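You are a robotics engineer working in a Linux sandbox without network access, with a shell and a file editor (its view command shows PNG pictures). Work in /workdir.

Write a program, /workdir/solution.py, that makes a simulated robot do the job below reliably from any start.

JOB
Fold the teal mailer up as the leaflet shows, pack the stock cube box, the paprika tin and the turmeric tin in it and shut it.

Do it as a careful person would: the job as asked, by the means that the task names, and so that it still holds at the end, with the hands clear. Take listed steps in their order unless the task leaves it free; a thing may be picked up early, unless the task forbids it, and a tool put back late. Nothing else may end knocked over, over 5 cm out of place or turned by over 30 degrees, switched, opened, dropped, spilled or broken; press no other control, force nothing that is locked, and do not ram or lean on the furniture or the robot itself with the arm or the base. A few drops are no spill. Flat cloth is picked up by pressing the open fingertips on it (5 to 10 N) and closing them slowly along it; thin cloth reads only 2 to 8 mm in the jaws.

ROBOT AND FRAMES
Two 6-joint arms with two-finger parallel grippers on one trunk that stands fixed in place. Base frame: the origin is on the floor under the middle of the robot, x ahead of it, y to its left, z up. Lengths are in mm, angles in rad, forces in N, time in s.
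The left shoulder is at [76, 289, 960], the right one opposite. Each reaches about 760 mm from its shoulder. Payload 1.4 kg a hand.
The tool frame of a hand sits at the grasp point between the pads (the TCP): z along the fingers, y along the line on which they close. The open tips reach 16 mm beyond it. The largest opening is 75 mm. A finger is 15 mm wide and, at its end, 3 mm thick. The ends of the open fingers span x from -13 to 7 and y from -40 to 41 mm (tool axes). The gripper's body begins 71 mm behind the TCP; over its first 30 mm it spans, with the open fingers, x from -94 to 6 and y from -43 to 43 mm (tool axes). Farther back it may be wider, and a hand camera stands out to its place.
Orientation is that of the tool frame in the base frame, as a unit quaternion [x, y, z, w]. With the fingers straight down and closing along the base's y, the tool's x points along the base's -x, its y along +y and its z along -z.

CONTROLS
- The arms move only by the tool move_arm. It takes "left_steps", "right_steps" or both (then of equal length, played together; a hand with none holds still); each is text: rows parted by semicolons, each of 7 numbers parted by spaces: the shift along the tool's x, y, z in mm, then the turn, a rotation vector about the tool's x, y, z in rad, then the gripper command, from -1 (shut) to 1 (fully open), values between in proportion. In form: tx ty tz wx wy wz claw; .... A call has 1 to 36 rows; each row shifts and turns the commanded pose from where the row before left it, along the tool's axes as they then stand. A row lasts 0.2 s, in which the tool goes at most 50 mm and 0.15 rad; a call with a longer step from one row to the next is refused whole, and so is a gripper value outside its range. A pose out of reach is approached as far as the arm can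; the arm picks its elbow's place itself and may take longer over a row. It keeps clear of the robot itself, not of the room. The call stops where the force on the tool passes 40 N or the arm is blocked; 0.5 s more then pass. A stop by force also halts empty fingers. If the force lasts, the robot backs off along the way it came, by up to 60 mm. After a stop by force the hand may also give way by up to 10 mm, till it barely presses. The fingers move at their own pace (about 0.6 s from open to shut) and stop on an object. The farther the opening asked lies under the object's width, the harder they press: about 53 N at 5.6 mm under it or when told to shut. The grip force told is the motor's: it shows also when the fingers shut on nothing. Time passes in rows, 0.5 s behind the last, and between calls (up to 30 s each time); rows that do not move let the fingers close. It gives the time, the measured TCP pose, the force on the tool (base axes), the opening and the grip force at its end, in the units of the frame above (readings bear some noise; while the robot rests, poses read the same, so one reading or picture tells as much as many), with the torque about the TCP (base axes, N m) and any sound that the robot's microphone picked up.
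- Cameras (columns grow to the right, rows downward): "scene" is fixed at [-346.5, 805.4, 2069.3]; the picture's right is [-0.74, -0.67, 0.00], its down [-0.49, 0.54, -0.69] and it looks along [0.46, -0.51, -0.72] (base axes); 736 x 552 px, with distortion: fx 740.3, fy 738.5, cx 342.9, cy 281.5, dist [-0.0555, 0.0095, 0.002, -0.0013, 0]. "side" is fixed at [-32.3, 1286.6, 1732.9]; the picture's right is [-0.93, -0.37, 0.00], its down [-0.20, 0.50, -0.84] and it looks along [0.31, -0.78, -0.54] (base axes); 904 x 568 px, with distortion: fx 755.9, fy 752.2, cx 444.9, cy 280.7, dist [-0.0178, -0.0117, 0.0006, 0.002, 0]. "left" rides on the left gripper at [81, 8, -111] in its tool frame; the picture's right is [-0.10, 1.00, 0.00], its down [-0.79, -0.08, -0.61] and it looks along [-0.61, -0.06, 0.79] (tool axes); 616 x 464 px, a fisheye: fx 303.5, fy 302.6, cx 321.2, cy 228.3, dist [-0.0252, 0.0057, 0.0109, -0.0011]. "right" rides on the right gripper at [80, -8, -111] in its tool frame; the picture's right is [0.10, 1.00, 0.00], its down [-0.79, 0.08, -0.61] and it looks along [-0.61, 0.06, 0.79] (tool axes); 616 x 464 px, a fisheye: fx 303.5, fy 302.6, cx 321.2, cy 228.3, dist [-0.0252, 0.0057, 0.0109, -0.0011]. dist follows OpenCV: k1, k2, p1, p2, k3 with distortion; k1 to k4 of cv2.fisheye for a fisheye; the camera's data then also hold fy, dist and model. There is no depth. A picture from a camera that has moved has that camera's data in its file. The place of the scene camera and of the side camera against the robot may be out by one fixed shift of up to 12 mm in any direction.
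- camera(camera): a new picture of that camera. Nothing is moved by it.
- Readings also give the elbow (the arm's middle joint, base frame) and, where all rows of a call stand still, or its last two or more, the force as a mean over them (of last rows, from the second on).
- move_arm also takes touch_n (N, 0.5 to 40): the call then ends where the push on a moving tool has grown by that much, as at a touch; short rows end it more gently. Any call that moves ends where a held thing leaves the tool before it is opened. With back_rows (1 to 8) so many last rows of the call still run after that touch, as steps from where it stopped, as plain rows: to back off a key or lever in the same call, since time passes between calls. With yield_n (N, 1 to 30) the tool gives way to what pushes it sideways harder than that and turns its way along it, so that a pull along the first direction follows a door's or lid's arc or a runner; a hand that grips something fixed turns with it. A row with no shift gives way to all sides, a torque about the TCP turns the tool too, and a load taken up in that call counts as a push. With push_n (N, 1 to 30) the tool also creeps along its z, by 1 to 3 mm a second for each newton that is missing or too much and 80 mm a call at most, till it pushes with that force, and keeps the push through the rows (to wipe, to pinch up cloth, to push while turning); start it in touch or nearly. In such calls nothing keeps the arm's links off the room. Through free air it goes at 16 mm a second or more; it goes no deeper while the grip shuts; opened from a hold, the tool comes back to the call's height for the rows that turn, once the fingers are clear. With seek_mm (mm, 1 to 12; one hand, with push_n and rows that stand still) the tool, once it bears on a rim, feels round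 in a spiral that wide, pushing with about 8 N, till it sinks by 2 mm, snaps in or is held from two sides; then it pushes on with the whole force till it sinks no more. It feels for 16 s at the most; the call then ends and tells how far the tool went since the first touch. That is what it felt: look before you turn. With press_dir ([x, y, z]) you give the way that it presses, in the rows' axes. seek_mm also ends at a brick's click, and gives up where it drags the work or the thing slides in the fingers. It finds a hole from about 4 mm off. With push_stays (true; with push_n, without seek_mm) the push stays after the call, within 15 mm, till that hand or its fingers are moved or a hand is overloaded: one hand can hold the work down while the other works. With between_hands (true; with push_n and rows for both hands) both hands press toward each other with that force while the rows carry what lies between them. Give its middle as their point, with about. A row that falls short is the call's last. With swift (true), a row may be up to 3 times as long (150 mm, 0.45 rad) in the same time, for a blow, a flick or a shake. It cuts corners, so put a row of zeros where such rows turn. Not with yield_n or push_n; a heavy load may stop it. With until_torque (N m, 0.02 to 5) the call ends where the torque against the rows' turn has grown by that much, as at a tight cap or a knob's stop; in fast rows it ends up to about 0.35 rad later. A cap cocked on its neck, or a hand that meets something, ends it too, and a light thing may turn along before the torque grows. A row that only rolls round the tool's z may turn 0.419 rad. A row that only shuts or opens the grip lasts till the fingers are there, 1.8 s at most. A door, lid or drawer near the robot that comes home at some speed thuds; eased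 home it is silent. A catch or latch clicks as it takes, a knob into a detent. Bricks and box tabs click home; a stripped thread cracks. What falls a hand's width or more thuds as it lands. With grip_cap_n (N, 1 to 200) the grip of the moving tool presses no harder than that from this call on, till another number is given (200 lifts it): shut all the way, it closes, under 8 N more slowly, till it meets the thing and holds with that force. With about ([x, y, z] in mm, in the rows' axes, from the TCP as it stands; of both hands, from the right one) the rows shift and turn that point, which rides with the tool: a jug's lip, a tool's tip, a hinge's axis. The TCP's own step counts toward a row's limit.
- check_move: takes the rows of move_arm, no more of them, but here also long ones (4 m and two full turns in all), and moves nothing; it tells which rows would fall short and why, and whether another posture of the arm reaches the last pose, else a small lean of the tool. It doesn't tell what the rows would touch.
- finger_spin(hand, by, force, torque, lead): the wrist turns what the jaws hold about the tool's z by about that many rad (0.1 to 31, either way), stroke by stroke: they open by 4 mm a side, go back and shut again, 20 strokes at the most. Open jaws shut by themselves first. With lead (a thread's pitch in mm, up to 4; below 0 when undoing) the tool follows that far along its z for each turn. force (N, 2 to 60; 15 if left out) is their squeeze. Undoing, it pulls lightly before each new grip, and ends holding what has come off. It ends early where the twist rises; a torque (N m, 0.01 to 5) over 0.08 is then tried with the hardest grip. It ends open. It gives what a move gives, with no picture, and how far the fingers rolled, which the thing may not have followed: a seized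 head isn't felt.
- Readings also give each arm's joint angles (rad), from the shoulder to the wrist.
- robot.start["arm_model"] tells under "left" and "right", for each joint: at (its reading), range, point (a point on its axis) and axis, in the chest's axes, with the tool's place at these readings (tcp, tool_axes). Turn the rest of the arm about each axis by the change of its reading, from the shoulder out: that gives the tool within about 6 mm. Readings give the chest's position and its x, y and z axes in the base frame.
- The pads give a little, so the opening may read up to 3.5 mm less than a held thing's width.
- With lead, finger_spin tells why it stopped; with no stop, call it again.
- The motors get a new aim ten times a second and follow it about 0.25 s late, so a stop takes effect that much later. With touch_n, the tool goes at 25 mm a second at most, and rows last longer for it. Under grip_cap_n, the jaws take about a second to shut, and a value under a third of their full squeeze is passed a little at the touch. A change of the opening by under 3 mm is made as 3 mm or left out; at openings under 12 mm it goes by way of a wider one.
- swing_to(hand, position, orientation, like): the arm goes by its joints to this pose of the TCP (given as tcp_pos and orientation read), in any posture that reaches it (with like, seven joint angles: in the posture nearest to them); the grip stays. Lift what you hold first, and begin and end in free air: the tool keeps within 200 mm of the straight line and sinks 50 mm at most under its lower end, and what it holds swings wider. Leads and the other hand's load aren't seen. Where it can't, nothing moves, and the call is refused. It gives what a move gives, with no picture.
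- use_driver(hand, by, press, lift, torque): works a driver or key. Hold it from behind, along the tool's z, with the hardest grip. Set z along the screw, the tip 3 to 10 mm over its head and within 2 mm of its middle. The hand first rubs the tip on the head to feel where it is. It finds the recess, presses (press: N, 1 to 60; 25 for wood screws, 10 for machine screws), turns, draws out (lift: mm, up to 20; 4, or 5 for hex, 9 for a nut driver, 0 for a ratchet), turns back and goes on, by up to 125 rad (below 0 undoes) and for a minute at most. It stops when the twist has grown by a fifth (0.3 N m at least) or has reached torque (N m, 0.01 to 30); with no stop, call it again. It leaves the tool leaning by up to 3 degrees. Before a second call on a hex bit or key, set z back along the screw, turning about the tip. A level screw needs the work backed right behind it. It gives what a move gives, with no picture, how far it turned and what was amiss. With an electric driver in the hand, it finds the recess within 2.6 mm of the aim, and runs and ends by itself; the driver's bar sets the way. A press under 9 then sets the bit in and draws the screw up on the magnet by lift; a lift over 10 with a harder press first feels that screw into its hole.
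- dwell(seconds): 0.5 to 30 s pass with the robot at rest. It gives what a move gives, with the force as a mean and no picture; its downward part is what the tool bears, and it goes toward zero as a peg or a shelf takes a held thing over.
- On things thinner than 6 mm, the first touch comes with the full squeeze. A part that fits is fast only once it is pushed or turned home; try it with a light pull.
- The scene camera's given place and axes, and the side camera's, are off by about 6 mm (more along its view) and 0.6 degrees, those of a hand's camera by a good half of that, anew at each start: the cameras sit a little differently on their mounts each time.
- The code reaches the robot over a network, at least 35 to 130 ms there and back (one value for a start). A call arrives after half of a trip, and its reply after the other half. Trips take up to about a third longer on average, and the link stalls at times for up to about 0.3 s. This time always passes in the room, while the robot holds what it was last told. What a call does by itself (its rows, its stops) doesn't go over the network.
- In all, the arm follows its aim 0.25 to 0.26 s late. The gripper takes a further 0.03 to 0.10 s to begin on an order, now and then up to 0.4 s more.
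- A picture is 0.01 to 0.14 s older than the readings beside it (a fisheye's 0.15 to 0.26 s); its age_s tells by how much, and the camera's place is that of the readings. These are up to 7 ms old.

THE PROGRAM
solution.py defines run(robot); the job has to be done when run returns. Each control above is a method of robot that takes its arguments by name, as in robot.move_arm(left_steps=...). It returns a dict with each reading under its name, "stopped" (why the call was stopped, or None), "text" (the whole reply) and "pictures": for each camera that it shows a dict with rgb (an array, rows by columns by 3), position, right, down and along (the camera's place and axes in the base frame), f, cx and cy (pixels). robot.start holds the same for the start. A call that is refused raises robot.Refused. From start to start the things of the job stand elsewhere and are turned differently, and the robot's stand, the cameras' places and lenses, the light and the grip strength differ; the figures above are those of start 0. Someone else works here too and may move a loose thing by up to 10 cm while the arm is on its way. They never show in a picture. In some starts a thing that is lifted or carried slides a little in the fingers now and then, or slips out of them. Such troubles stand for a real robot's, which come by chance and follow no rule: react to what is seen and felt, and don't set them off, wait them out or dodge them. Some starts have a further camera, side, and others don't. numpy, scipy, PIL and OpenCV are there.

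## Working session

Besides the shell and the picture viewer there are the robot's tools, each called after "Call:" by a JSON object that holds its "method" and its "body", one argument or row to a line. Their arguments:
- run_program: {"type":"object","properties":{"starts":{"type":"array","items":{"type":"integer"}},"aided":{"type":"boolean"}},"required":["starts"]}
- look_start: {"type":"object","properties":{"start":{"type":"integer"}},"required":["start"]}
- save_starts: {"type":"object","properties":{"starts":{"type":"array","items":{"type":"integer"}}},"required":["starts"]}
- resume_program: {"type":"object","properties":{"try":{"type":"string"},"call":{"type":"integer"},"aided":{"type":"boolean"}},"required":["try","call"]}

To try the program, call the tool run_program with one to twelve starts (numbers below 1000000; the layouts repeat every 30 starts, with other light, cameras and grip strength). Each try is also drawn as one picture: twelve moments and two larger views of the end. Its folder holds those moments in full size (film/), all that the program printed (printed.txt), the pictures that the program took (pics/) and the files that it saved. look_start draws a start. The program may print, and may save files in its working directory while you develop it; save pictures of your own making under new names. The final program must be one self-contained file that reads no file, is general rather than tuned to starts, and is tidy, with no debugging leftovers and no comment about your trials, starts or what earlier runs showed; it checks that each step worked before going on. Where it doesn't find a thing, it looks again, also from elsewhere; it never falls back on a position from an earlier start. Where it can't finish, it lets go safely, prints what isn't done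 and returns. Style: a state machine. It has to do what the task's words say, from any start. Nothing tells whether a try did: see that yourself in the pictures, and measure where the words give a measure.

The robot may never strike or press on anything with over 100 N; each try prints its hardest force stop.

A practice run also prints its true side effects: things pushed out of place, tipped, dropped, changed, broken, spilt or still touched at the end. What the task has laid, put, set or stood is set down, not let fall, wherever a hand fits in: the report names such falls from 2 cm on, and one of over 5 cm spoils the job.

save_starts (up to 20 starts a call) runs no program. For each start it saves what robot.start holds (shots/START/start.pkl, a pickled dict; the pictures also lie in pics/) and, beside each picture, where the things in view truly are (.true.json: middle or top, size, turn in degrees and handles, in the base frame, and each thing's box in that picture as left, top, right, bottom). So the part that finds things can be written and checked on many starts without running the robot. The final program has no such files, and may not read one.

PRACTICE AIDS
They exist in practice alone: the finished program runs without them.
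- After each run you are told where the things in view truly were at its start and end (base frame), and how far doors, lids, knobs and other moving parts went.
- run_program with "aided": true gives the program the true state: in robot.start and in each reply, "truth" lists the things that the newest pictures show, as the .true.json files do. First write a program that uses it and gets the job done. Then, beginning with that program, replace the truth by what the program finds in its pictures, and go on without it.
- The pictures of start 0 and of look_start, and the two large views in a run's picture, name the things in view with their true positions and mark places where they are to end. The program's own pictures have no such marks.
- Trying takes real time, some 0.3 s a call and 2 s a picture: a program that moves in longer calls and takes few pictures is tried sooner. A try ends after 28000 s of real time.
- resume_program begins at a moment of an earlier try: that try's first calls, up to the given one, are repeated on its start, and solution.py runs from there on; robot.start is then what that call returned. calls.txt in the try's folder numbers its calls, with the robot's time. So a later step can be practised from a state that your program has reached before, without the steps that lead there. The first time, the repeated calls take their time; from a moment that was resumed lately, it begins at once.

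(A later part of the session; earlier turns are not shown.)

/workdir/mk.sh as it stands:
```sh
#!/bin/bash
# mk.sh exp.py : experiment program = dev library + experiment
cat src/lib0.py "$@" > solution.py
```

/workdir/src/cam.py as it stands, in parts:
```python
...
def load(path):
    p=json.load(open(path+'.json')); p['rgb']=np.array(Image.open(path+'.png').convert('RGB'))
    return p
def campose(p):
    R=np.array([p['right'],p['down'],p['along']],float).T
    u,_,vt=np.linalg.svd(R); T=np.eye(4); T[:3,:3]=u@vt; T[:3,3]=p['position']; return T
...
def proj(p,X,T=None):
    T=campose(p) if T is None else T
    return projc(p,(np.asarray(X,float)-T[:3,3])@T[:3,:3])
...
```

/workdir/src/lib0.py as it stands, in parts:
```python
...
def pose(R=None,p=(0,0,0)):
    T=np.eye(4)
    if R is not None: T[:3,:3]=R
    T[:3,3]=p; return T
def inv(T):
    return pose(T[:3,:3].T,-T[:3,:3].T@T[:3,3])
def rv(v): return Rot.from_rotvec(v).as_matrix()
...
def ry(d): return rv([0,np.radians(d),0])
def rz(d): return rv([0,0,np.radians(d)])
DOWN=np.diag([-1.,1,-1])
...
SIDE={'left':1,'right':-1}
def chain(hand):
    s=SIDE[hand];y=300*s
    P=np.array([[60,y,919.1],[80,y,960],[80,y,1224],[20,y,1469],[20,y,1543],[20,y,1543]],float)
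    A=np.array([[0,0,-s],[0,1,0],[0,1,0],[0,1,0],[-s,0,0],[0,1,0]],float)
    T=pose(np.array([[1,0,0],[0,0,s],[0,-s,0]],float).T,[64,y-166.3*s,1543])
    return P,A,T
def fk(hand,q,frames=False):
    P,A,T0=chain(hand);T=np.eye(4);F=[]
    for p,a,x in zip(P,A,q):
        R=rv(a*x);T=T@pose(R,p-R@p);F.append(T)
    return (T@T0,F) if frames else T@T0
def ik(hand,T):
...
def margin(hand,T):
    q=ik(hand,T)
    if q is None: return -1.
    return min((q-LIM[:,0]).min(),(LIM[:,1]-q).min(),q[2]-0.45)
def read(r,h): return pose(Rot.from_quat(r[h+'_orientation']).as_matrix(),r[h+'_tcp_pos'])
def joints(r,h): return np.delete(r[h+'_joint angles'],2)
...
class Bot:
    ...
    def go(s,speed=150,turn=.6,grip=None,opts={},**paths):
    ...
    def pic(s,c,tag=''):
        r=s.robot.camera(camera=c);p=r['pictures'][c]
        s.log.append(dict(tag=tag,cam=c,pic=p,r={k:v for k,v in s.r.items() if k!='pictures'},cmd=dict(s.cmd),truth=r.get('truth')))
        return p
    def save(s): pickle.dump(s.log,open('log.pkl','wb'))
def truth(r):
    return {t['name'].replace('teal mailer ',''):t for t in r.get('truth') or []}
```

Call:
{"method": "run_program", "body": {
  "starts": [0,11],
  "aided": true
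}}

```text
start 0: the program ran to its end; ended at 68 s after 52 calls; force stops 0; side effects: none; picture: runs/004_start0/film.png
truly, at the start (base frame, mm): teal mailer middle [433.0, 108.0, 741.0], turned -103.0 degrees; stock cube box middle [597.0, -249.0, 762.0], turned -72.0 degrees; teal mailer inside top [437.0, 107.0, 743.0], turned -103.0 degrees; paprika tin middle [516.0, -275.0, 762.0], turned -72.0 degrees; turmeric tin middle [435.0, -302.0, 762.0], turned -72.0 degrees; teal mailer front wall middle [348.0, 128.0, 741.0], turned to 0.0 degrees (shut 90.0, open 0.0); teal mailer right front ear middle [321.0, 10.0, 741.0], turned to -0.0 degrees (shut 90.0, open 0.0); teal mailer right outer wall middle [404.0, -16.0, 741.0], turned to -0.0 degrees (shut 90.0, open 0.0); teal mailer left front ear middle [377.0, 246.0, 741.0], turned to -0.0 degrees (shut 90.0, open 0.0); teal mailer right wall top middle [396.0, -47.0, 741.0], turned to 0.0 degrees (shut 90.0, open 0.0); teal mailer right inner wall middle [389.0, -78.0, 741.0], turned to 0.0 degrees (shut 90.0, open 0.0); teal mailer left outer wall middle [463.0, 232.0, 741.0], turned to -0.0 degrees (shut 90.0, open 0.0); teal mailer back wall middle [519.0, 88.0, 741.0], turned to -0.0 degrees (shut 90.0, open 0.0); teal mailer right back ear middle [490.0, -30.0, 741.0], turned to 0.0 degrees (shut 90.0, open 0.0); teal mailer left wall top middle [470.0, 264.0, 741.0], turned to 0.0 degrees (shut 90.0, open 0.0); teal mailer left back ear middle [546.0, 206.0, 741.0], turned to 0.0 degrees (shut 90.0, open 0.0)
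truly, at the end (base frame, mm): teal mailer middle [433.0, 108.0, 741.0], turned -103.0 degrees; stock cube box middle [597.0, -249.0, 762.0], turned -72.0 degrees; teal mailer inside top [437.0, 107.0, 743.0], turned -103.0 degrees; paprika tin middle [516.0, -275.0, 762.0], turned -72.0 degrees; turmeric tin middle [435.0, -302.0, 762.0], turned -72.0 degrees; teal mailer right back ear middle [490.0, -30.0, 741.0], turned to 0.0 degrees (shut 90.0, open 0.0); teal mailer back wall middle [519.0, 88.0, 741.0], turned to -0.0 degrees (shut 90.0, open 0.0); teal mailer right outer wall middle [404.0, -16.0, 741.0], turned to -0.0 degrees (shut 90.0, open 0.0); teal mailer right wall top middle [396.0, -47.0, 741.0], turned to 0.0 degrees (shut 90.0, open 0.0); teal mailer right lid wing middle [579.0, -38.0, 741.0], turned to 0.0 degrees (shut 90.0, open 0.0); teal mailer lid middle [603.0, 68.0, 741.0], turned to -0.0 degrees (shut 90.0, open 0.0); teal mailer right inner wall middle [389.0, -78.0, 741.0], turned to 0.0 degrees (shut 90.0, open 0.0); teal mailer right front ear middle [321.0, 10.0, 741.0], turned to -0.0 degrees (shut 90.0, open 0.0); teal mailer front wall middle [348.0, 128.0, 741.0], turned to 0.0 degrees (shut 90.0, open 0.0); teal mailer left back ear middle [546.0, 206.0, 741.0], turned to 0.0 degrees (shut 90.0, open 0.0); teal mailer tuck flap middle [683.0, 49.0, 741.0], turned to -0.0 degrees (shut 90.0, open 0.0)
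truly, parts that move: teal mailer front wall turns from 90 (shut) to 0 (open) degrees: 0 at the start, 0 to 0 on the way, 0 at the end; teal mailer right front ear turns from 90 (shut) to 0 (open) degrees: -0 at the start, -0 to -0 on the way, -0 at the end; teal mailer right outer wall turns from 90 (shut) to 0 (open) degrees: -0 at the start, -0 to -0 on the way, -0 at the end; teal mailer left front ear turns from 90 (shut) to 0 (open) degrees: -0 at the start, -0 to -0 on the way, -0 at the end; teal mailer right wall top turns from 90 (shut) to 0 (open) degrees: 0 at the start, 0 to 0 on the way, 0 at the end; teal mailer right inner wall turns from 90 (shut) to 0 (open) degrees: 0 at the start, 0 to 0 on the way, 0 at the end; teal mailer left outer wall turns from 90 (shut) to 0 (open) degrees: -0 at the start, -0 to -0 on the way, -0 at the end; teal mailer back wall turns from 90 (shut) to 0 (open) degrees: -0 at the start, -0 to -0 on the way, -0 at the end
left [-0.7  2.4 -6. ] 0.84 [-0.8, -0.6, 0.9]
left [ 2.9 -4.3  5.6] 1.43 [1.2, 0.4, -1.3]
left [-0.1  0.6 -3.1] 0.96 [-1.6, 1.1, 1.1]
left [1.1 1.7 4.6] 0.66 [3.3, -2.1, -0.6]
left [-0. -2.  1.] 0.52 [-1.9, 1.3, -1.2]
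left [ 0.  -1.2 -1.7] 0.39 [-3.5, 4.1, 0.1]
left [-0.  -0.2  1.2] 0.78 [6.7, -2.0, -1.6]
left [ 1.  -0.3  3.8] 1.05 [3.7, -0.8, -1.6]
left [-0.1 -1.6 -2. ] 0.47 [-2.8, 1.9, 0.7]
left [-0.3 -0.1 -2.5] 1.11 [-5.2, 0.8, -0.2]
left [-1.3  0.7 -1.6] 0.31 [-3.0, 4.6, 0.5]
left [0.2 0.1 3. ] 0.72 [1.1, -1.6, -0.4]
right [-0.1  4.1 -2.3] 0.45 [-4.3, -4.2, -1.1]
right [-2.3  1.1 -5.7] 0.95 [-4.6, -6.0, -1.2]
right [ 0.1 -3.4 -7.5] 1.41 [-0.1, -0.6, 0.7]
right [ 0.  -2.1 -7.5] 1.0 [-5.8, -3.6, -0.5]
right [ 2.2 -0.9 -5. ] 0.47 [-5.5, -4.1, 0.5]
right [1.6 1.8 8.3] 0.99 [1.5, 0.1, -1.0]
right [ 0.1  3.2 -4.6] 0.67 [-3.8, -5.4, 0.5]
right [0.3 1.1 7.5] 0.76 [2.8, 5.5, -1.3]
right [ 0.6 -1.7  4.3] 0.78 [3.8, 5.0, -0.4]
right [ 3.7 -1.5  4.8] 1.29 [1.7, 2.3, -1.6]
right [ 1.3 -1.3 -3.7] 0.94 [-4.7, -4.0, -0.6]
right [-0.5 -2.2 -4.7] 0.66 [-2.4, -1.0, 0.7]

start 11: the program ran to its end; ended at 69 s after 52 calls; force stops 0; side effects: none; picture: runs/004_start11/film.png
truly, at the start (base frame, mm): teal mailer middle [364.0, 84.0, 741.0], turned -96.0 degrees; stock cube box middle [683.0, -249.0, 762.0], turned -71.0 degrees; teal mailer inside top [368.0, 84.0, 743.0], turned -96.0 degrees; paprika tin middle [603.0, -277.0, 762.0], turned -71.0 degrees; turmeric tin middle [523.0, -305.0, 762.0], turned -71.0 degrees; teal mailer front wall middle [277.0, 93.0, 741.0], turned to 0.0 degrees (shut 90.0, open 0.0); teal mailer right front ear middle [265.0, -27.0, 741.0], turned to -0.0 degrees (shut 90.0, open 0.0); teal mailer right outer wall middle [351.0, -43.0, 741.0], turned to -0.0 degrees (shut 90.0, open 0.0); teal mailer right wall top middle [347.0, -75.0, 741.0], turned to 0.0 degrees (shut 90.0, open 0.0); teal mailer right inner wall middle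 [344.0, -107.0, 741.0], turned to 0.0 degrees (shut 90.0, open 0.0); teal mailer left front ear middle [290.0, 214.0, 741.0], turned to -0.0 degrees (shut 90.0, open 0.0); teal mailer back wall middle [452.0, 75.0, 741.0], turned to -0.0 degrees (shut 90.0, open 0.0); teal mailer right back ear middle [437.0, -45.0, 741.0], turned to 0.0 degrees (shut 90.0, open 0.0); teal mailer left outer wall middle [377.0, 211.0, 741.0], turned to -0.0 degrees (shut 90.0, open 0.0); teal mailer left wall top middle [381.0, 243.0, 741.0], turned to 0.0 degrees (shut 90.0, open 0.0); teal mailer left back ear middle [463.0, 195.0, 741.0], turned to 0.0 degrees (shut 90.0, open 0.0)
truly, at the end (base frame, mm): teal mailer middle [364.0, 84.0, 741.0], turned -96.0 degrees; stock cube box middle [683.0, -249.0, 762.0], turned -71.0 degrees; teal mailer inside top [368.0, 84.0, 743.0], turned -96.0 degrees; paprika tin middle [603.0, -277.0, 762.0], turned -71.0 degrees; turmeric tin middle [523.0, -305.0, 762.0], turned -71.0 degrees; teal mailer left inner wall middle [384.0, 275.0, 741.0], turned to 0.0 degrees (shut 90.0, open 0.0); teal mailer left front ear middle [290.0, 214.0, 741.0], turned to -0.0 degrees (shut 90.0, open 0.0); teal mailer left wall top middle [381.0, 243.0, 741.0], turned to 0.0 degrees (shut 90.0, open 0.0); teal mailer left outer wall middle [377.0, 211.0, 741.0], turned to -0.0 degrees (shut 90.0, open 0.0); teal mailer left back ear middle [463.0, 195.0, 741.0], turned to 0.0 degrees (shut 90.0, open 0.0); teal mailer right inner wall middle [344.0, -107.0, 741.0], turned to 0.0 degrees (shut 90.0, open 0.0); teal mailer front wall middle [277.0, 93.0, 741.0], turned to 0.0 degrees (shut 90.0, open 0.0); red lead middle [606.0, -460.0, 743.0]; teal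 mailer right wall top middle [347.0, -75.0, 741.0], turned to 0.0 degrees (shut 90.0, open 0.0); goods board middle [603.0, -277.0, 746.0], turned -71.0 degrees; teal mailer left lid wing middle [550.0, 173.0, 741.0], turned to 0.0 degrees (shut 90.0, open 0.0)
truly, parts that move: teal mailer front wall turns from 90 (shut) to 0 (open) degrees: 0 at the start, 0 to 0 on the way, 0 at the end; teal mailer right front ear turns from 90 (shut) to 0 (open) degrees: -0 at the start, -0 to -0 on the way, -0 at the end; teal mailer right outer wall turns from 90 (shut) to 0 (open) degrees: -0 at the start, -0 to -0 on the way, -0 at the end; teal mailer right wall top turns from 90 (shut) to 0 (open) degrees: 0 at the start, 0 to 0 on the way, 0 at the end; teal mailer right inner wall turns from 90 (shut) to 0 (open) degrees: 0 at the start, 0 to 0 on the way, 0 at the end; teal mailer left front ear turns from 90 (shut) to 0 (open) degrees: -0 at the start, -0 to -0 on the way, -0 at the end; teal mailer back wall turns from 90 (shut) to 0 (open) degrees: -0 at the start, -0 to -0 on the way, -0 at the end; teal mailer right back ear turns from 90 (shut) to 0 (open) degrees: 0 at the start, 0 to 0 on the way, 0 at the end
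left [ 0.2  1.  -0.6] 0.73 [1.5, -1.3, 1.3]
left [-2.3 -0.4 -4. ] 0.9 [-5.3, 4.2, -0.7]
left [ 0.2 -1.3  1.2] 0.91 [1.9, -2.4, 0.0]
left [ 0.  -0.5 -2.8] 0.9 [-3.8, 3.0, -0.6]
left [1.9 1.2 2.4] 0.57 [3.0, -2.4, -0.3]
left [ 0.1 -1.1  0.1] 0.6 [-1.1, 1.7, -1.3]
left [ 0.6 -0.4 -1.7] 0.69 [-1.3, 2.1, 0.2]
left [ 1.6 -1.2  2.8] 0.84 [2.2, -1.9, -0.2]
left [ 0.7 -1.8  2.5] 0.59 [1.8, -1.9, -1.4]
left [ 0.3  0.1 -5.3] 0.76 [-9.8, 10.3, -1.5]
left [ 0.5 -1.   1.9] 0.6 [-0.4, -0.8, 0.4]
left [ 0.9 -0.7  0.4] 0.84 [-3.1, 1.6, 0.1]
right [ 0.7  3.  -1.4] 0.73 [-3.3, -2.9, 1.0]
right [-1.5  0.1  2.9] 0.59 [1.8, 1.5, -1.0]
right [1.8 2.  5.7] 0.84 [-1.6, 0.0, -1.8]
right [-0.9  1.8 -3.6] 0.62 [-2.0, -5.4, 0.1]
right [ 1.  -0.5 -2.5] 0.57 [-3.5, -5.6, 0.1]
right [1.9 2.1 4.8] 1.09 [2.5, 4.7, -1.3]
right [0.7 1.7 6.8] 0.52 [-0.3, 0.8, -1.7]
right [-1.2  0.  -3.4] 0.71 [-2.2, -2.5, 0.3]
right [ 0.5 -0.1  3.9] 0.84 [2.3, 3.1, -0.1]
right [1.6 0.7 5.8] 1.2 [0.7, -1.6, -1.1]
right [ 1.3  5.3 -3. ] 0.7 [-2.9, -4.3, 1.6]
right [ 2.3 -1.8 -2.5] 0.47 [-5.1, -3.7, 0.7]
```

```bash
cd /workdir; ls runs
```

```text
003_start4
004_start0
004_start11
```

```bash
cd /workdir; for s in 0 11; do ls -l --time-style=full-iso runs/004_start$s/solution.py runs/004_start$s/log.pkl | awk '{print $7,$9}'; done
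cat > src/fit0.py <<'E'
import sys,glob
from cam import *
from lib0 import *
from scipy.optimize import least_squares
from scipy.ndimage import map_coordinates
half=[(-117,10),(-117,95),(-114.5,95),(-112,127),(-99,150),(-66,150),(-64,148),(-64,97),(-60,97),(-60,157),(-56,157),(-53,219),(53,219),(56,157),(60,157),(60,97),(64,97),(64,148),(66,150),(99,150),(112,127),(114.5,95),(117,95),(117,88),(121,88),(127,104),(145,122),(167,136),(207,136),(224,88),(232,88),(232,83),(265,83),(277,77),(283,63)]
out=np.array(half+[(u,-v) for u,v in half[::-1]],float)
def samples(out,step=4):
    P=[];N=[]
    for a,b in zip(out[:-1],out[1:]):
        L=np.linalg.norm(b-a)
        if L<12: continue
        if abs(abs(a[0])-62)<3 and abs(abs(b[0])-62)<3: continue
        if min(abs(a[0]),abs(b[0]))>120 and max(a[0],b[0])<170: continue
        t=np.arange(3,L-2,step)/L; d=(b-a)/L
        P+=list(a+t[:,None]*(b-a)); N+=[(-d[1],d[0])]*len(t)
    return np.array(P),np.array(N)
P,N=samples(out)
def teal(rgb):
    f=rgb.astype(np.float32); s=f.sum(2)+30
    return (np.minimum(f[...,1],f[...,2]*1.15)-f[...,0])/s*3
def se3(x): return pose(rv(x[3:6]),x[:3])
def fitflat(p,T0,ranges=(30,20,10,5,3,3)):
    g=teal(p['rgb']);lum=p['rgb'].astype(np.float32).mean(2);x=np.zeros(6)
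    P3=np.c_[P,np.full(len(P),2.5)];N3=np.c_[N,np.zeros(len(P))]
    for rng in ranges:
        T=T0@se3(x); o=np.arange(-rng-1,rng+1.1,.25)
        uv=proj(p,P3[:,None]+o[None,:,None]*N3[:,None],T)
        v=map_coordinates(g,[uv[...,1],uv[...,0]],order=1);L=map_coordinates(lum,[uv[...,1],uv[...,0]],order=1)
        d=v[:,:-8]-v[:,8:]; k=d.argmax(1); st=d.max(1); ok=(st>0.1)&(k>0)&(k<d.shape[1]-1)&(L[:,-1]>90)
        off=o[k+4]; obs=proj(p,P3+off[:,None]*N3,T)
        tg=proj(p,P3+off[:,None]*N3+np.c_[-N[:,1],N[:,0],0*N[:,0]],T)-obs; n=np.c_[-tg[:,1],tg[:,0]]; n/=np.linalg.norm(n,axis=1)[:,None]
        f=lambda x:np.r_[((proj(p,P3[ok],T0@se3(x))-obs[ok])*n[ok]).sum(1),x[:3]/30,x[3:]/.2]
        sol=least_squares(f,x,loss='cauchy',f_scale=max(.6,rng/5));x=sol.x
    r=f(x);cov=np.linalg.inv(sol.jac.T@sol.jac)
    return T0@se3(x),ok.sum(),np.median(abs(r)),cov
def true_mailer(T):
    A=np.array([T[n]['pivot'][:2] for n in PIV if n in T]+[T['teal mailer']['centre'][:2]]);B=np.array([PIV[n] for n in PIV if n in T]+[(0,0)])
    a=A-A.mean(0);b=B-B.mean(0);th=np.arctan2((b[:,0]*a[:,1]-b[:,1]*a[:,0]).sum(),(a*b).sum())
    R=rv([0,0,th]);return pose(R,list(A.mean(0)-R[:2,:2]@B.mean(0))+[740])
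PIV={'front wall':(-59,0),'back wall':(59,0),'right outer wall':(0,-98.2),'left outer wall':(0,98.2)}
E
cat > t6.py <<'E'
import sys; sys.path.insert(0,'src')
from fit0 import *
np.set_printoptions(precision=1,suppress=True,linewidth=200)
D=[]
for s in (0,11):
    L=pickle.load(open(f'runs/004_start{s}/log.pkl','rb'));M=true_mailer(truth(L[0]))
    for e in L:
        if e['tag']!='cal': continue
        h=e['cam'];p=e['pic'];C=campose(p);Tr=read(e['r'],h);X=inv(Tr)@C
        T,n,r,cov=fitflat(p,inv(M)@C);Tt=M@T@inv(X);q=joints(e['r'],h);qt=ik(h,Tt)
        print(s,h[0],n,round(r,2),'dp',Tt[:3,3]-Tr[:3,3],'dR',np.degrees(Rot.from_matrix(Tt[:3,:3]@Tr[:3,:3].T).as_rotvec()),'dq',np.degrees(qt-q) if qt is not None else None,'cmd-q',np.degrees(ik(h,e['cmd'][h])-q))
        D.append((s,h,q,Tt,Tr,n,r,cov,X,ik(h,e['cmd'][h])))
pickle.dump(D,open('/tmp/cal.pkl','wb'))
E
python3 t6.py
```

```text
18:17:55.068335748 runs/004_start0/log.pkl
18:15:59.093845528 runs/004_start0/solution.py
18:18:01.416336016 runs/004_start11/log.pkl
18:16:00.497427252 runs/004_start11/solution.py
0 l 175 0.19 dp [-1.2  4.   3.3] dR [2.6 1.5 2. ] dq [ 0.3  1.3 -2.8  4.4  1.9  2.2] cmd-q [-0.2  0.7  0.5 -0.6  0.3  0.4]
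0 l 219 0.25 dp [-3.9 11.7 -1.9] dR [2.3 1.7 3. ] dq [-0.4  0.5 -0.8  3.   2.   1.9] cmd-q [ 0.3 -0.5 -0.3 -0.6 -0.2 -0.3]
0 l 211 0.2 dp [2.6 4.8 1.7] dR [3.9 1.4 1.9] dq [ 0.2  3.3 -6.4  6.5  2.4  2.3] cmd-q [-0.2  0.9 -0.7  0.6 -0.4  0.2]
0 l 175 0.2 dp [-5.9  5.1 -3.4] dR [1.5 1.7 2.3] dq [ 0.2  0.8 -1.1  3.1  1.8  1.9] cmd-q [-0.4 -0.7  0.2 -0.1 -0.5 -0.5]
0 l 211 0.2 dp [-0.6 13.2  4.1] dR [3.  1.8 2.6] dq [-1.   0.9 -2.3  4.   2.   1.4] cmd-q [ 0.3 -0.1 -0.1  0.1 -0.  -0.2]
0 l 184 0.22 dp [-1.4  7.   1.9] dR [2.5 0.5 2.1] dq [ 0.1  1.2 -2.2  3.7  2.2  1.9] cmd-q [ 0.3  0.6 -0.6  0.5  0.3  0.2]
0 l 160 0.2 dp [-6.1  6.  -6.1] dR [0.6 2.9 2.6] dq [-0.3  0.7 -1.1  3.2  1.3  1.9] cmd-q [-0.2 -0.4  0.5 -0.6 -0.7 -0.3]
0 l 151 0.26 dp [-5.6  6.  -6.2] dR [0.7 3.1 2.5] dq [-0.3  0.8 -1.1  3.2  1.2  1.8] cmd-q [-0.1 -0.6  0.5 -0.8 -0.1  0.6]
0 l 212 0.21 dp [1.4 5.9 3.6] dR [2.8 1.1 2. ] dq [-0.1  1.7 -3.2  4.5  2.   2.1] cmd-q [ 0.1  0.3 -0.1 -0.  -0.4  0.3]
0 l 178 0.22 dp [2.7 2.3 6.3] dR [3.2 1.9 1.5] dq [ 0.4  2.3 -5.4  5.7  2.2  2.3] cmd-q [-0.1  1.2 -1.3  1.  -0.4 -0.4]
0 l 155 0.27 dp [4.9 4.4 3.4] dR [ 3.  -0.7  1.5] dq [-0.1  2.6 -4.3  4.8  2.2  2.6] cmd-q [ 0.1 -0.   0.6 -0.3  0.2  0.4]
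0 l 222 0.32 dp [-1.1  8.2 -1.6] dR [2.8 0.7 2.3] dq [ 0.1  1.1 -1.6  3.8  2.2  1.9] cmd-q [-0.3 -0.8  0.5 -0.3 -0.6 -0.3]
0 r 177 0.19 dp [ 3.6 -5.7 -4.6] dR [-1.2  0.  -0.2] dq [-0.6  0.7 -0.3  0.6  0.5 -0.7] cmd-q [ 0.2  0.7 -0.5 -0.3 -0.3 -0. ]
0 r 153 0.24 dp [ 1.8 -5.6 -8.4] dR [-1.  -0.1 -0.5] dq [-0.2  0.2  1.2 -0.8  0.7 -0.2] cmd-q [ 0.3  1.  -1.1  0.9  0.2  0.5]
0 r 173 0.27 dp [ 0.1 -4.7 -5.1] dR [-0.8  0.1  0.1] dq [-0.3  0.1  1.  -0.6  0.3 -0.4] cmd-q [-0.2  1.5 -1.1  0.9  0.2 -0.2]
0 r 220 0.21 dp [ 0.8 -3.6 -4.9] dR [-0.7  0.1 -0.1] dq [-0.2  0.3  0.4 -0.1  0.5 -0.3] cmd-q [-0.2  1.2 -0.7  0.6 -0.1 -0.3]
0 r 162 0.24 dp [-0.2 -3.9 -5. ] dR [-0.7  0.2  0. ] dq [-0.1  0.2  0.6 -0.3  0.4 -0.2] cmd-q [-0.1  1.  -0.8 -0.   0.4  0.3]
0 r 161 0.24 dp [-0.1 -3.5 -6.4] dR [-0.6  0.4 -0.1] dq [-0.2  0.4  0.7 -0.4  0.1 -0.2] cmd-q [ 0.1 -0.8 -0.2  0.   0.1 -0. ]
0 r 138 0.22 dp [ 1.8 -4.8 -7.9] dR [-1.1  0.2 -0.3] dq [-0.3  1.  -0.5  0.5  0.5 -0.3] cmd-q [ 0.   1.1 -1.1 -0.  -0.6 -0.4]
0 r 127 0.22 dp [ 3.5 -7.4 -6.4] dR [-1.1 -0.1 -0.3] dq [-0.6  0.5  0.6 -0.4  0.5 -0.3] cmd-q [ 0.1 -1.   0.2  0.1  0.  -0.3]
0 r 210 0.24 dp [-0.1 -4.5 -3.4] dR [-0.8  0.3  0.1] dq [-0.2  0.   0.9 -0.3  0.3 -0.4] cmd-q [-0.2 -0.8  0.4  0.   0.2  0.4]
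0 r 163 0.33 dp [-0.3 -3.7 -5.9] dR [-0.8  0.4  0.3] dq [-0.3  0.7  0.3 -0.3 -0.1 -0.7] cmd-q [-0.4 -0.8  0.5 -0.6  0.1  0.3]
0 r 206 0.24 dp [-2.3 -2.4 -4.9] dR [-0.9  0.2  0.1] dq [ 0.1  0.2  0.7 -0.1  0.6 -0.1] cmd-q [-0.4  0.9 -0.5  0.3 -0.6  0.1]
0 r 178 0.21 dp [-0.7 -2.1 -6. ] dR [-0.9  0.2 -0. ] dq [ 0.1  0.4  0.3 -0.   0.7 -0. ] cmd-q [-0.3  0.4  0.4 -0.1 -0.5 -0.3]
11 l 177 0.3 dp [-6.5  3.5  1. ] dR [ 0.4  2.2 -5.5] dq [-0.2 -0.3  0.2  0.6 -1.2 -5.9] cmd-q [ 0.1 -0.2  0.4 -0.4  0.4  0.6]
11 l 149 0.25 dp [ 5.9  8.  -1.2] dR [-1.6  0.  -4.6] dq [-1.1 -0.2  0.6 -0.4 -0.9 -5.8] cmd-q [ 0.2  0.6 -0.1  0.1 -0.2 -0.3]
11 l 194 0.19 dp [ 2.9  6.2 -0.8] dR [ 2.1  0.  -5.1] dq [-1.   0.1  0.1  0.5 -1.4 -6.2] cmd-q [ 0.4 -0.3  0.3 -0.5  0.6 -0.3]
11 l 213 0.25 dp [-5.4  1.4  1.2] dR [-0.   1.2 -5.2] dq [ 0.1  0.4 -0.9  1.2 -0.6 -5.1] cmd-q [ 0.1  0.6 -0.4  0.3 -0.2  0.7]
11 l 165 0.2 dp [-3.1  6.7 -2.3] dR [ 2.5  1.1 -5.4] dq [-0.5 -0.4  1.  -0.3 -1.5 -6.3] cmd-q [-0.3 -0.4  0.2 -0.4  0.  -0.3]
11 l 218 0.19 dp [6.  3.1 0.4] dR [-0.8  0.1 -5.1] dq [-1.2  0.5 -0.9  0.9 -1.4 -6.2] cmd-q [ 0.2  0.5 -0.7  0.5 -0.1 -0.3]
11 l 171 0.25 dp [-3.3  9.4 -0.6] dR [ 1.5  2.7 -5. ] dq [-0.9 -0.8  1.6 -0.7 -1.3 -6.5] cmd-q [ 0.1  0.9 -0.8  0.7  0.4  0.4]
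11 l 144 0.25 dp [ 1.7  4.7 -0.5] dR [ 2.3 -0.7 -5.3] dq [-1.   0.   0.2  0.2 -2.  -6.4] cmd-q [-0.  -0.3  0.1 -0.4 -0.4 -0.4]
11 l 135 0.25 dp [ 1.   4.8 -0.9] dR [ 2.4 -1.2 -5.1] dq [-0.8 -0.   0.3  0.2 -1.6 -6.2] cmd-q [ 0.2 -0.4  0.1 -0.3 -0.1  0.4]
11 l 175 0.21 dp [ 4.3  7.7 -0.8] dR [ 0.8  1.8 -5.1] dq [-0.9 -0.   0.3  0.1 -1.4 -6. ] cmd-q [ 0.1  1.5 -1.5  0.7  0.2  0.4]
11 l 175 0.21 dp [-6.9  2.3  1.7] dR [ 0.2  2.6 -5.2] dq [-0.1 -0.1 -0.1  0.8 -1.  -5.4] cmd-q [-0.1 -0.3 -0.1  0.2 -0.2  0.5]
11 l 196 0.22 dp [-2.2  2.7  4.2] dR [-2.2  0.4 -4.8] dq [-0.5 -0.5  0.1  0.3 -1.2 -5.6] cmd-q [-0.1  0.8 -1.2  1.2 -0.2 -0.2]
11 r 124 0.16 dp [  1.7 -11.2   2.1] dR [-0.2  1.2 -1.1] dq [-1.5 -0.9  0.9  1.1 -0.7 -0.2] cmd-q [ 0.2  0.6 -0.4 -0.4 -0.4 -0.4]
11 r 163 0.22 dp [ -3.7 -11.7   1.5] dR [ 0.3  1.  -0.7] dq [-1.  -2.1  2.5  0.  -1.1  0.2] cmd-q [ 0.4 -0.7  0.4 -0.1  0.5  0.3]
11 r 182 0.19 dp [ -1.  -10.4   2.7] dR [ 0.1  1.1 -0.7] dq [-1.3 -1.6  1.4  0.8 -1.2 -0.1] cmd-q [-0.  -0.6 -0.3  0.2 -0.  -0.2]
11 r 198 0.25 dp [ -3.8 -10.7  -0. ] dR [ 0.   1.1 -0.9] dq [-0.6 -1.8  2.8 -0.3 -0.6  0.8] cmd-q [ 0.3  1.  -1.1  0.7  0.3  0.4]
11 r 168 0.23 dp [-6.9 -0.3  1.7] dR [ 0.6  0.4 -1.2] dq [ 0.4 -0.9  1.2  0.3 -0.8  1.6] cmd-q [-0.1  0.8 -0.8  0.5 -0.   0.4]
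11 r 205 0.25 dp [-5.4 -6.8  2.7] dR [ 0.4  0.8 -0.9] dq [-0.4 -1.7  2.1  0.1 -0.8  0.8] cmd-q [-0.2 -0.8  0.2 -0.4 -0.6 -0.4]
11 r 235 0.21 dp [-1.8 -8.5  2.9] dR [ 0.6  0.8 -0.9] dq [-1.1 -1.3  1.4  0.2 -1.   0.2] cmd-q [-0.  -0.4 -0.8  0.9 -0.3 -0.1]
11 r 194 0.22 dp [-1.  -8.   5.6] dR [-0.1  0.8 -1.5] dq [-0.8 -1.9  2.4 -0.  -0.5  0.7] cmd-q [ 0.1  0.8 -0.6  0.4  0.1  0.3]
11 r 188 0.25 dp [-4.2 -6.8  2.6] dR [ 0.8  0.8 -0.9] dq [-0.7 -1.6  1.9 -0.1 -0.9  0.4] cmd-q [ 0.  -0.9  0.8 -0.6  0.3 -0.1]
11 r 190 0.2 dp [-7.3 -2.7  1.4] dR [ 0.6  0.9 -1.1] dq [ 0.1 -1.1  1.3  0.7 -0.8  1.6] cmd-q [ 0.1 -0.8  0.3 -0.3  0.6  0.3]
11 r 152 0.26 dp [-6.7 -7.1 -0.3] dR [ 0.1  1.  -1.1] dq [-0.  -1.3  2.1  0.4 -0.   1.6] cmd-q [ 0.1  1.2 -1.4 -0.  -0.4 -0.2]
11 r 167 0.22 dp [-4.3 -1.9  5. ] dR [ 0.5  0.3 -1.3] dq [-0.1 -1.4  1.4  0.1 -0.7  1.1] cmd-q [-0.2  0.4  0.  -0.4  0.5 -0.2]
```

```bash
cd /workdir; cat > t7.py <<'E'
import sys; sys.path.insert(0,'src')
from fit0 import *
np.set_printoptions(precision=2,suppress=True,linewidth=200)
D=pickle.load(open('/tmp/cal.pkl','rb'))
def grav(h,q):
    T,F=fk(h,q,True);Pp,A,_=chain(h)
    com=[(1,[80,0,1092],1.2),(2,[40,0,1350],.9),(3,[20,0,1520],.45),(4,[20,0,1543],.35),(5,[30,-70*SIDE[h],1543],.75)]
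    tau=np.zeros(6)
    for j in range(6):
        p=F[j][:3,:3]@Pp[j]+F[j][:3,3];a=F[j][:3,:3]@A[j]
        for k,c,m in com:
            if k>=j:
                x=F[k][:3,:3]@(np.array(c)+[0,300*SIDE[h],0])+F[k][:3,3];tau[j]+=a@np.cross(x-p,[0,0,-9.81*m])/1000
    return tau
for s in(0,11):
  for h in SIDE:
    E=[d for d in D if d[0]==s and d[1]==h]
    for name,use in(('off+cam',(1,1,0,0,0)),('+base',(1,1,1,0,0)),('+sag',(1,1,0,1,0)),('+sag+base',(1,1,1,1,0)),('+sag+base+back',(1,1,1,1,1))):
        def res(x,raw=False):
            x=x*np.repeat(use,6);o=[]
            for d in E:
                q=d[2];tau=grav(h,q);Tm=se3(np.r_[x[12:15],x[15:18]/57.3])@fk(h,q+np.radians(x[:6]+x[18:24]*tau+x[24:]*np.tanh(tau/.1)))@se3(np.r_[x[6:9],x[9:12]/57.3])
                e=inv(d[3])@Tm;o.append(np.r_[e[:3,3],Rot.from_matrix(e[:3,:3]).as_rotvec()*57.3*4])
            if raw: return np.array(o)
            return np.r_[np.ravel(o),x[:6]/6,x[6:9]/6,x[9:12]/.8,x[12:15]/6,x[15:18]/.5,x[18:24]/1,x[24:]/1]
        x=least_squares(res,np.zeros(30)).x;r=res(x,True)
        print(s,h,name,'rms mm',np.sqrt((r[:,:3]**2).sum(1).mean()).round(2),'deg',(np.sqrt((r[:,3:]**2).sum(1).mean())/4).round(2),x[np.repeat(use,6)>0])
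E
python3 t7.py
```

```text
0 left off+cam rms mm 3.35 deg 0.45 [-0.51  1.79 -2.61  3.87  1.86  1.65  2.33 -2.72 -3.91  0.12 -0.36  0.01]
0 left +base rms mm 1.45 deg 0.35 [ 0.15 -0.22  0.75  2.6   1.66  2.66  3.03 -0.65 -6.25 -0.28 -0.22 -0.04 14.29  4.92 -2.75  0.15 -0.14 -0.48]
0 left +sag rms mm 2.7 deg 0.46 [-0.47  2.57 -4.26  3.86  1.6   1.63  2.1  -1.65 -2.86 -0.19 -0.5  -0.01  0.   -0.1   0.31  0.66 -0.58  0.13]
0 left +sag+base rms mm 1.18 deg 0.32 [ 0.21 -0.52 -0.4   2.72  1.51  2.66  3.23 -0.31 -4.11 -0.47 -0.33 -0.04 13.36  5.6  -1.65  0.17 -0.12 -0.44 -0.    0.04  0.17  0.59  0.05  0.06]
0 left +sag+base+back rms mm 1.15 deg 0.31 [ 0.2  -0.8  -0.13  2.81  1.52  2.63  3.2  -0.24 -4.08 -0.47 -0.36 -0.04 13.34  5.07 -2.13  0.15 -0.11 -0.45  0.    0.06  0.12  0.41 -0.23  0.03  0.   -0.02 -0.    0.16  0.08  0.26]
0 right off+cam rms mm 1.84 deg 0.3 [-0.18  0.36 -0.01  0.28  0.35 -0.27  2.03 -0.52  2.09  0.09  0.13  0.  ]
0 right +base rms mm 1.65 deg 0.3 [-0.38  0.45  0.35  0.05  0.03 -0.15  2.2  -0.53  1.88  0.09  0.09  0.    5.81 -1.91 -0.28 -0.14 -0.36  0.19]
0 right +sag rms mm 1.77 deg 0.29 [-0.16 -0.41  0.64  0.3   0.37 -0.26  2.25 -0.51  3.31  0.09  0.11  0.   -0.    0.06 -0.13  0.39  0.44  0.15]
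0 right +sag+base rms mm 1.51 deg 0.3 [-0.4  -1.19  1.11  0.34  0.06 -0.15  2.29 -0.49  2.55  0.11  0.07  0.    6.71 -0.78 -3.49 -0.12 -0.36  0.23  0.    0.09 -0.09  0.28  0.65  0.14]
0 right +sag+base+back rms mm 1.48 deg 0.29 [-0.41 -1.18  1.14  0.31  0.08 -0.15  2.35 -0.52  2.91  0.12  0.05  0.    7.1  -0.43 -3.12 -0.1  -0.39  0.25  0.    0.09 -0.1   0.25 -0.14  0.03 -0.   -0.03  0.03  0.06  0.19  0.27]
11 left off+cam rms mm 2.06 deg 0.39 [-0.58  0.79 -0.44  0.31 -1.3  -5.82  1.59  2.09 -3.13  0.09 -0.35  0.07]
11 left +base rms mm 1.75 deg 0.34 [-0.96  0.5   0.26  0.18 -1.66 -5.85  1.81  2.27 -3.    0.16 -0.38  0.07  7.66  1.94 -1.74  0.24 -0.41 -0.26]
11 left +sag rms mm 1.83 deg 0.35 [-0.53  0.75 -2.07  0.35 -1.39 -5.77  1.35  2.78 -2.3  -0.07 -0.39  0.06  0.   -0.01  0.35  0.36  0.31 -0.16]
11 left +sag+base rms mm 1.46 deg 0.31 [-0.91 -0.05 -0.84  0.09 -1.65 -5.84  1.88  2.72 -0.9  -0.02 -0.45  0.07  6.91  0.34  0.25  0.17 -0.32 -0.24  0.    0.03  0.29  0.45  0.85 -0.06]
11 left +sag+base+back rms mm 1.38 deg 0.31 [-0.88 -0.17 -0.55  0.07 -1.65 -5.78  1.95  2.83 -0.52 -0.07 -0.46  0.06  7.17 -0.08  0.69  0.14 -0.32 -0.26 -0.    0.04  0.25  0.33 -0.19 -0.02  0.   -0.   -0.02  0.14  0.24 -0.24]
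11 right off+cam rms mm 1.28 deg 0.35 [-0.51  0.05  0.88 -0.43 -0.77  0.74  2.88 -2.07 -8.41  0.1  -0.04  0.04]
11 right +base rms mm 1.15 deg 0.35 [-0.38 -0.01  0.47  0.13 -0.78  0.9   2.47 -2.   -9.31  0.19 -0.01  0.04  1.74 -0.32 -3.48  0.08 -0.07  0.06]
11 right +sag rms mm 1.19 deg 0.27 [-0.5  -0.39  0.14 -0.15 -0.77  0.74  3.22 -2.19 -6.33  0.17 -0.17  0.04  0.    0.02  0.11  0.56  1.08 -0.17]
11 right +sag+base rms mm 1.08 deg 0.26 [-0.37 -1.2   0.54  0.48 -0.74  0.88  2.98 -2.16 -7.05  0.24 -0.14  0.05  1.14  0.44 -4.36  0.08  0.    0.04 -0.    0.07 -0.02  0.67  0.99 -0.15]
11 right +sag+base+back rms mm 1.07 deg 0.25 [-0.37 -1.17  0.48  0.51 -0.77  0.92  2.91 -2.24 -6.86  0.26 -0.18  0.05  1.66 -0.16 -4.36  0.05 -0.03  0.06 -0.    0.07 -0.02  0.47  0.48 -0.04 -0.   -0.03  0.01  0.12  0.16 -0.38]
```

```bash
cd /workdir; cat > e2.py <<'E'
def lookat(h,X,eye,target,up):
    # tool pose that puts the camera at eye, looking at target
    a=np.array(target,float)-eye;a/=np.linalg.norm(a);r=np.cross(a,up);r/=np.linalg.norm(r);d=np.cross(a,r)
    return pose(np.array([r,d,a]).T,eye)@inv(X)
def run(robot):
    b=Bot(robot)
    p=robot.start['pictures']['left'];C=pose(np.array([p['right'],p['down'],p['along']]).T,p['position']);X=inv(read(b.r,'left'))@C
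    u,_,v=np.linalg.svd(X[:3,:3]);X[:3,:3]=u@v
    TL=pose(rz(-75)@ry(-35)@DOWN,[300,170,900])
    print(margin('left',TL));b.go(left=TL)
    for yaw,w in((0,75),(0,0),(90,0),(90,75),(45,75)):
        T=pose(rz(yaw)@DOWN,[320,20,850]);print(margin('right',T))
        b.go(right=[T,T,T,T],grip={'right':w});b.pic('left',f'{yaw} {w}')
    b.save()
E
./mk.sh e2.py; python3 - <<'E'
import sys; sys.path.insert(0,'/workdir/src')
from lib0 import *
print(margin('left',pose(rz(-75)@ry(-35)@DOWN,[300,170,900])),[margin('right',pose(rz(y)@DOWN,[320,20,850])) for y in(0,45,90)])
E
```

```text
0.705498989893039 [np.float64(0.4659335509365754), np.float64(0.4187908321147973), np.float64(0.4476353345366433)]
```

Call:
{"method": "run_program", "body": {
  "starts": [11]
}}

```text
start 11: the program ran to its end; ended at 18 s after 11 calls; force stops 0; side effects: none; picture: runs/005_start11/film.png
truly, at the start (base frame, mm): teal mailer middle [364.0, 84.0, 741.0], turned -96.0 degrees; stock cube box middle [683.0, -249.0, 762.0], turned -71.0 degrees; teal mailer inside top [368.0, 84.0, 743.0], turned -96.0 degrees; paprika tin middle [603.0, -277.0, 762.0], turned -71.0 degrees; turmeric tin middle [523.0, -305.0, 762.0], turned -71.0 degrees; teal mailer front wall middle [277.0, 93.0, 741.0], turned to 0.0 degrees (shut 90.0, open 0.0); teal mailer right front ear middle [265.0, -27.0, 741.0], turned to -0.0 degrees (shut 90.0, open 0.0); teal mailer right outer wall middle [351.0, -43.0, 741.0], turned to -0.0 degrees (shut 90.0, open 0.0); teal mailer right wall top middle [347.0, -75.0, 741.0], turned to 0.0 degrees (shut 90.0, open 0.0); teal mailer right inner wall middle [344.0, -107.0, 741.0], turned to 0.0 degrees (shut 90.0, open 0.0); teal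 mailer left front ear middle [290.0, 214.0, 741.0], turned to -0.0 degrees (shut 90.0, open 0.0); teal mailer back wall middle [452.0, 75.0, 741.0], turned to -0.0 degrees (shut 90.0, open 0.0); teal mailer right back ear middle [437.0, -45.0, 741.0], turned to 0.0 degrees (shut 90.0, open 0.0); teal mailer left outer wall middle [377.0, 211.0, 741.0], turned to -0.0 degrees (shut 90.0, open 0.0); teal mailer left wall top middle [381.0, 243.0, 741.0], turned to 0.0 degrees (shut 90.0, open 0.0); teal mailer left back ear middle [463.0, 195.0, 741.0], turned to 0.0 degrees (shut 90.0, open 0.0)
truly, at the end (base frame, mm): teal mailer middle [364.0, 84.0, 741.0], turned -96.0 degrees; stock cube box middle [683.0, -249.0, 762.0], turned -71.0 degrees; teal mailer inside top [368.0, 84.0, 743.0], turned -96.0 degrees; paprika tin middle [603.0, -277.0, 762.0], turned -71.0 degrees; turmeric tin middle [523.0, -305.0, 762.0], turned -71.0 degrees; teal mailer right front ear middle [265.0, -27.0, 741.0], turned to -0.0 degrees (shut 90.0, open 0.0); teal mailer right outer wall middle [351.0, -43.0, 741.0], turned to -0.0 degrees (shut 90.0, open 0.0); teal mailer front wall middle [277.0, 93.0, 741.0], turned to 0.0 degrees (shut 90.0, open 0.0); teal mailer right wall top middle [347.0, -75.0, 741.0], turned to 0.0 degrees (shut 90.0, open 0.0); teal mailer right inner wall middle [344.0, -107.0, 741.0], turned to 0.0 degrees (shut 90.0, open 0.0); teal mailer left front ear middle [290.0, 214.0, 741.0], turned to -0.0 degrees (shut 90.0, open 0.0); teal mailer right back ear middle [437.0, -45.0, 741.0], turned to 0.0 degrees (shut 90.0, open 0.0); teal mailer back wall middle [452.0, 75.0, 741.0], turned to -0.0 degrees (shut 90.0, open 0.0); teal mailer left outer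 wall middle [377.0, 211.0, 741.0], turned to -0.0 degrees (shut 90.0, open 0.0); teal mailer left wall top middle [381.0, 243.0, 741.0], turned to 0.0 degrees (shut 90.0, open 0.0); teal mailer left inner wall middle [384.0, 275.0, 741.0], turned to 0.0 degrees (shut 90.0, open 0.0)
truly, parts that move: teal mailer front wall turns from 90 (shut) to 0 (open) degrees: 0 at the start, 0 to 0 on the way, 0 at the end; teal mailer right front ear turns from 90 (shut) to 0 (open) degrees: -0 at the start, -0 to -0 on the way, -0 at the end; teal mailer right outer wall turns from 90 (shut) to 0 (open) degrees: -0 at the start, -0 to -0 on the way, -0 at the end; teal mailer right wall top turns from 90 (shut) to 0 (open) degrees: 0 at the start, 0 to 0 on the way, 0 at the end; teal mailer right inner wall turns from 90 (shut) to 0 (open) degrees: 0 at the start, 0 to 0 on the way, 0 at the end; teal mailer left front ear turns from 90 (shut) to 0 (open) degrees: -0 at the start, -0 to -0 on the way, -0 at the end; teal mailer back wall turns from 90 (shut) to 0 (open) degrees: -0 at the start, -0 to -0 on the way, -0 at the end; teal mailer right back ear turns from 90 (shut) to 0 (open) degrees: 0 at the start, 0 to 0 on the way, 0 at the end
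0.705498989893039
0.4659335509365754
0.4659335509365754
0.4476353345366433
0.4476353345366433
0.4187908321147973
```

```bash
cd /workdir; cat > t8.py <<'E'
import sys; sys.path.insert(0,'src')
from fit0 import *
L=pickle.load(open('runs/005_start11/log.pkl','rb'));o=[]
for e in L:
    p=e['pic'];C=campose(p);tgt=np.array([340,20,915.]);a=tgt-C[:3,3];a/=np.linalg.norm(a);r=np.cross(a,[0,0,1]);r/=np.linalg.norm(r);d=np.cross(a,r)
    X,Y=np.meshgrid(np.linspace(-.6,.6,640),np.linspace(-.6,.6,640));v=X[...,None]*r+Y[...,None]*d+a
    m=proj(p,C[:3,3]+v).astype(np.float32);im=cv2.remap(p['rgb'],m[...,0],m[...,1],cv2.INTER_CUBIC)
    o.append((255*(im/255.)**.6).astype(np.uint8))
Image.fromarray(np.vstack([np.hstack(o[:3]),np.hstack(o[3:]+[o[0]*0])])).save('/tmp/a.png')
E
python3 t8.py
```

```text
(no output)
```

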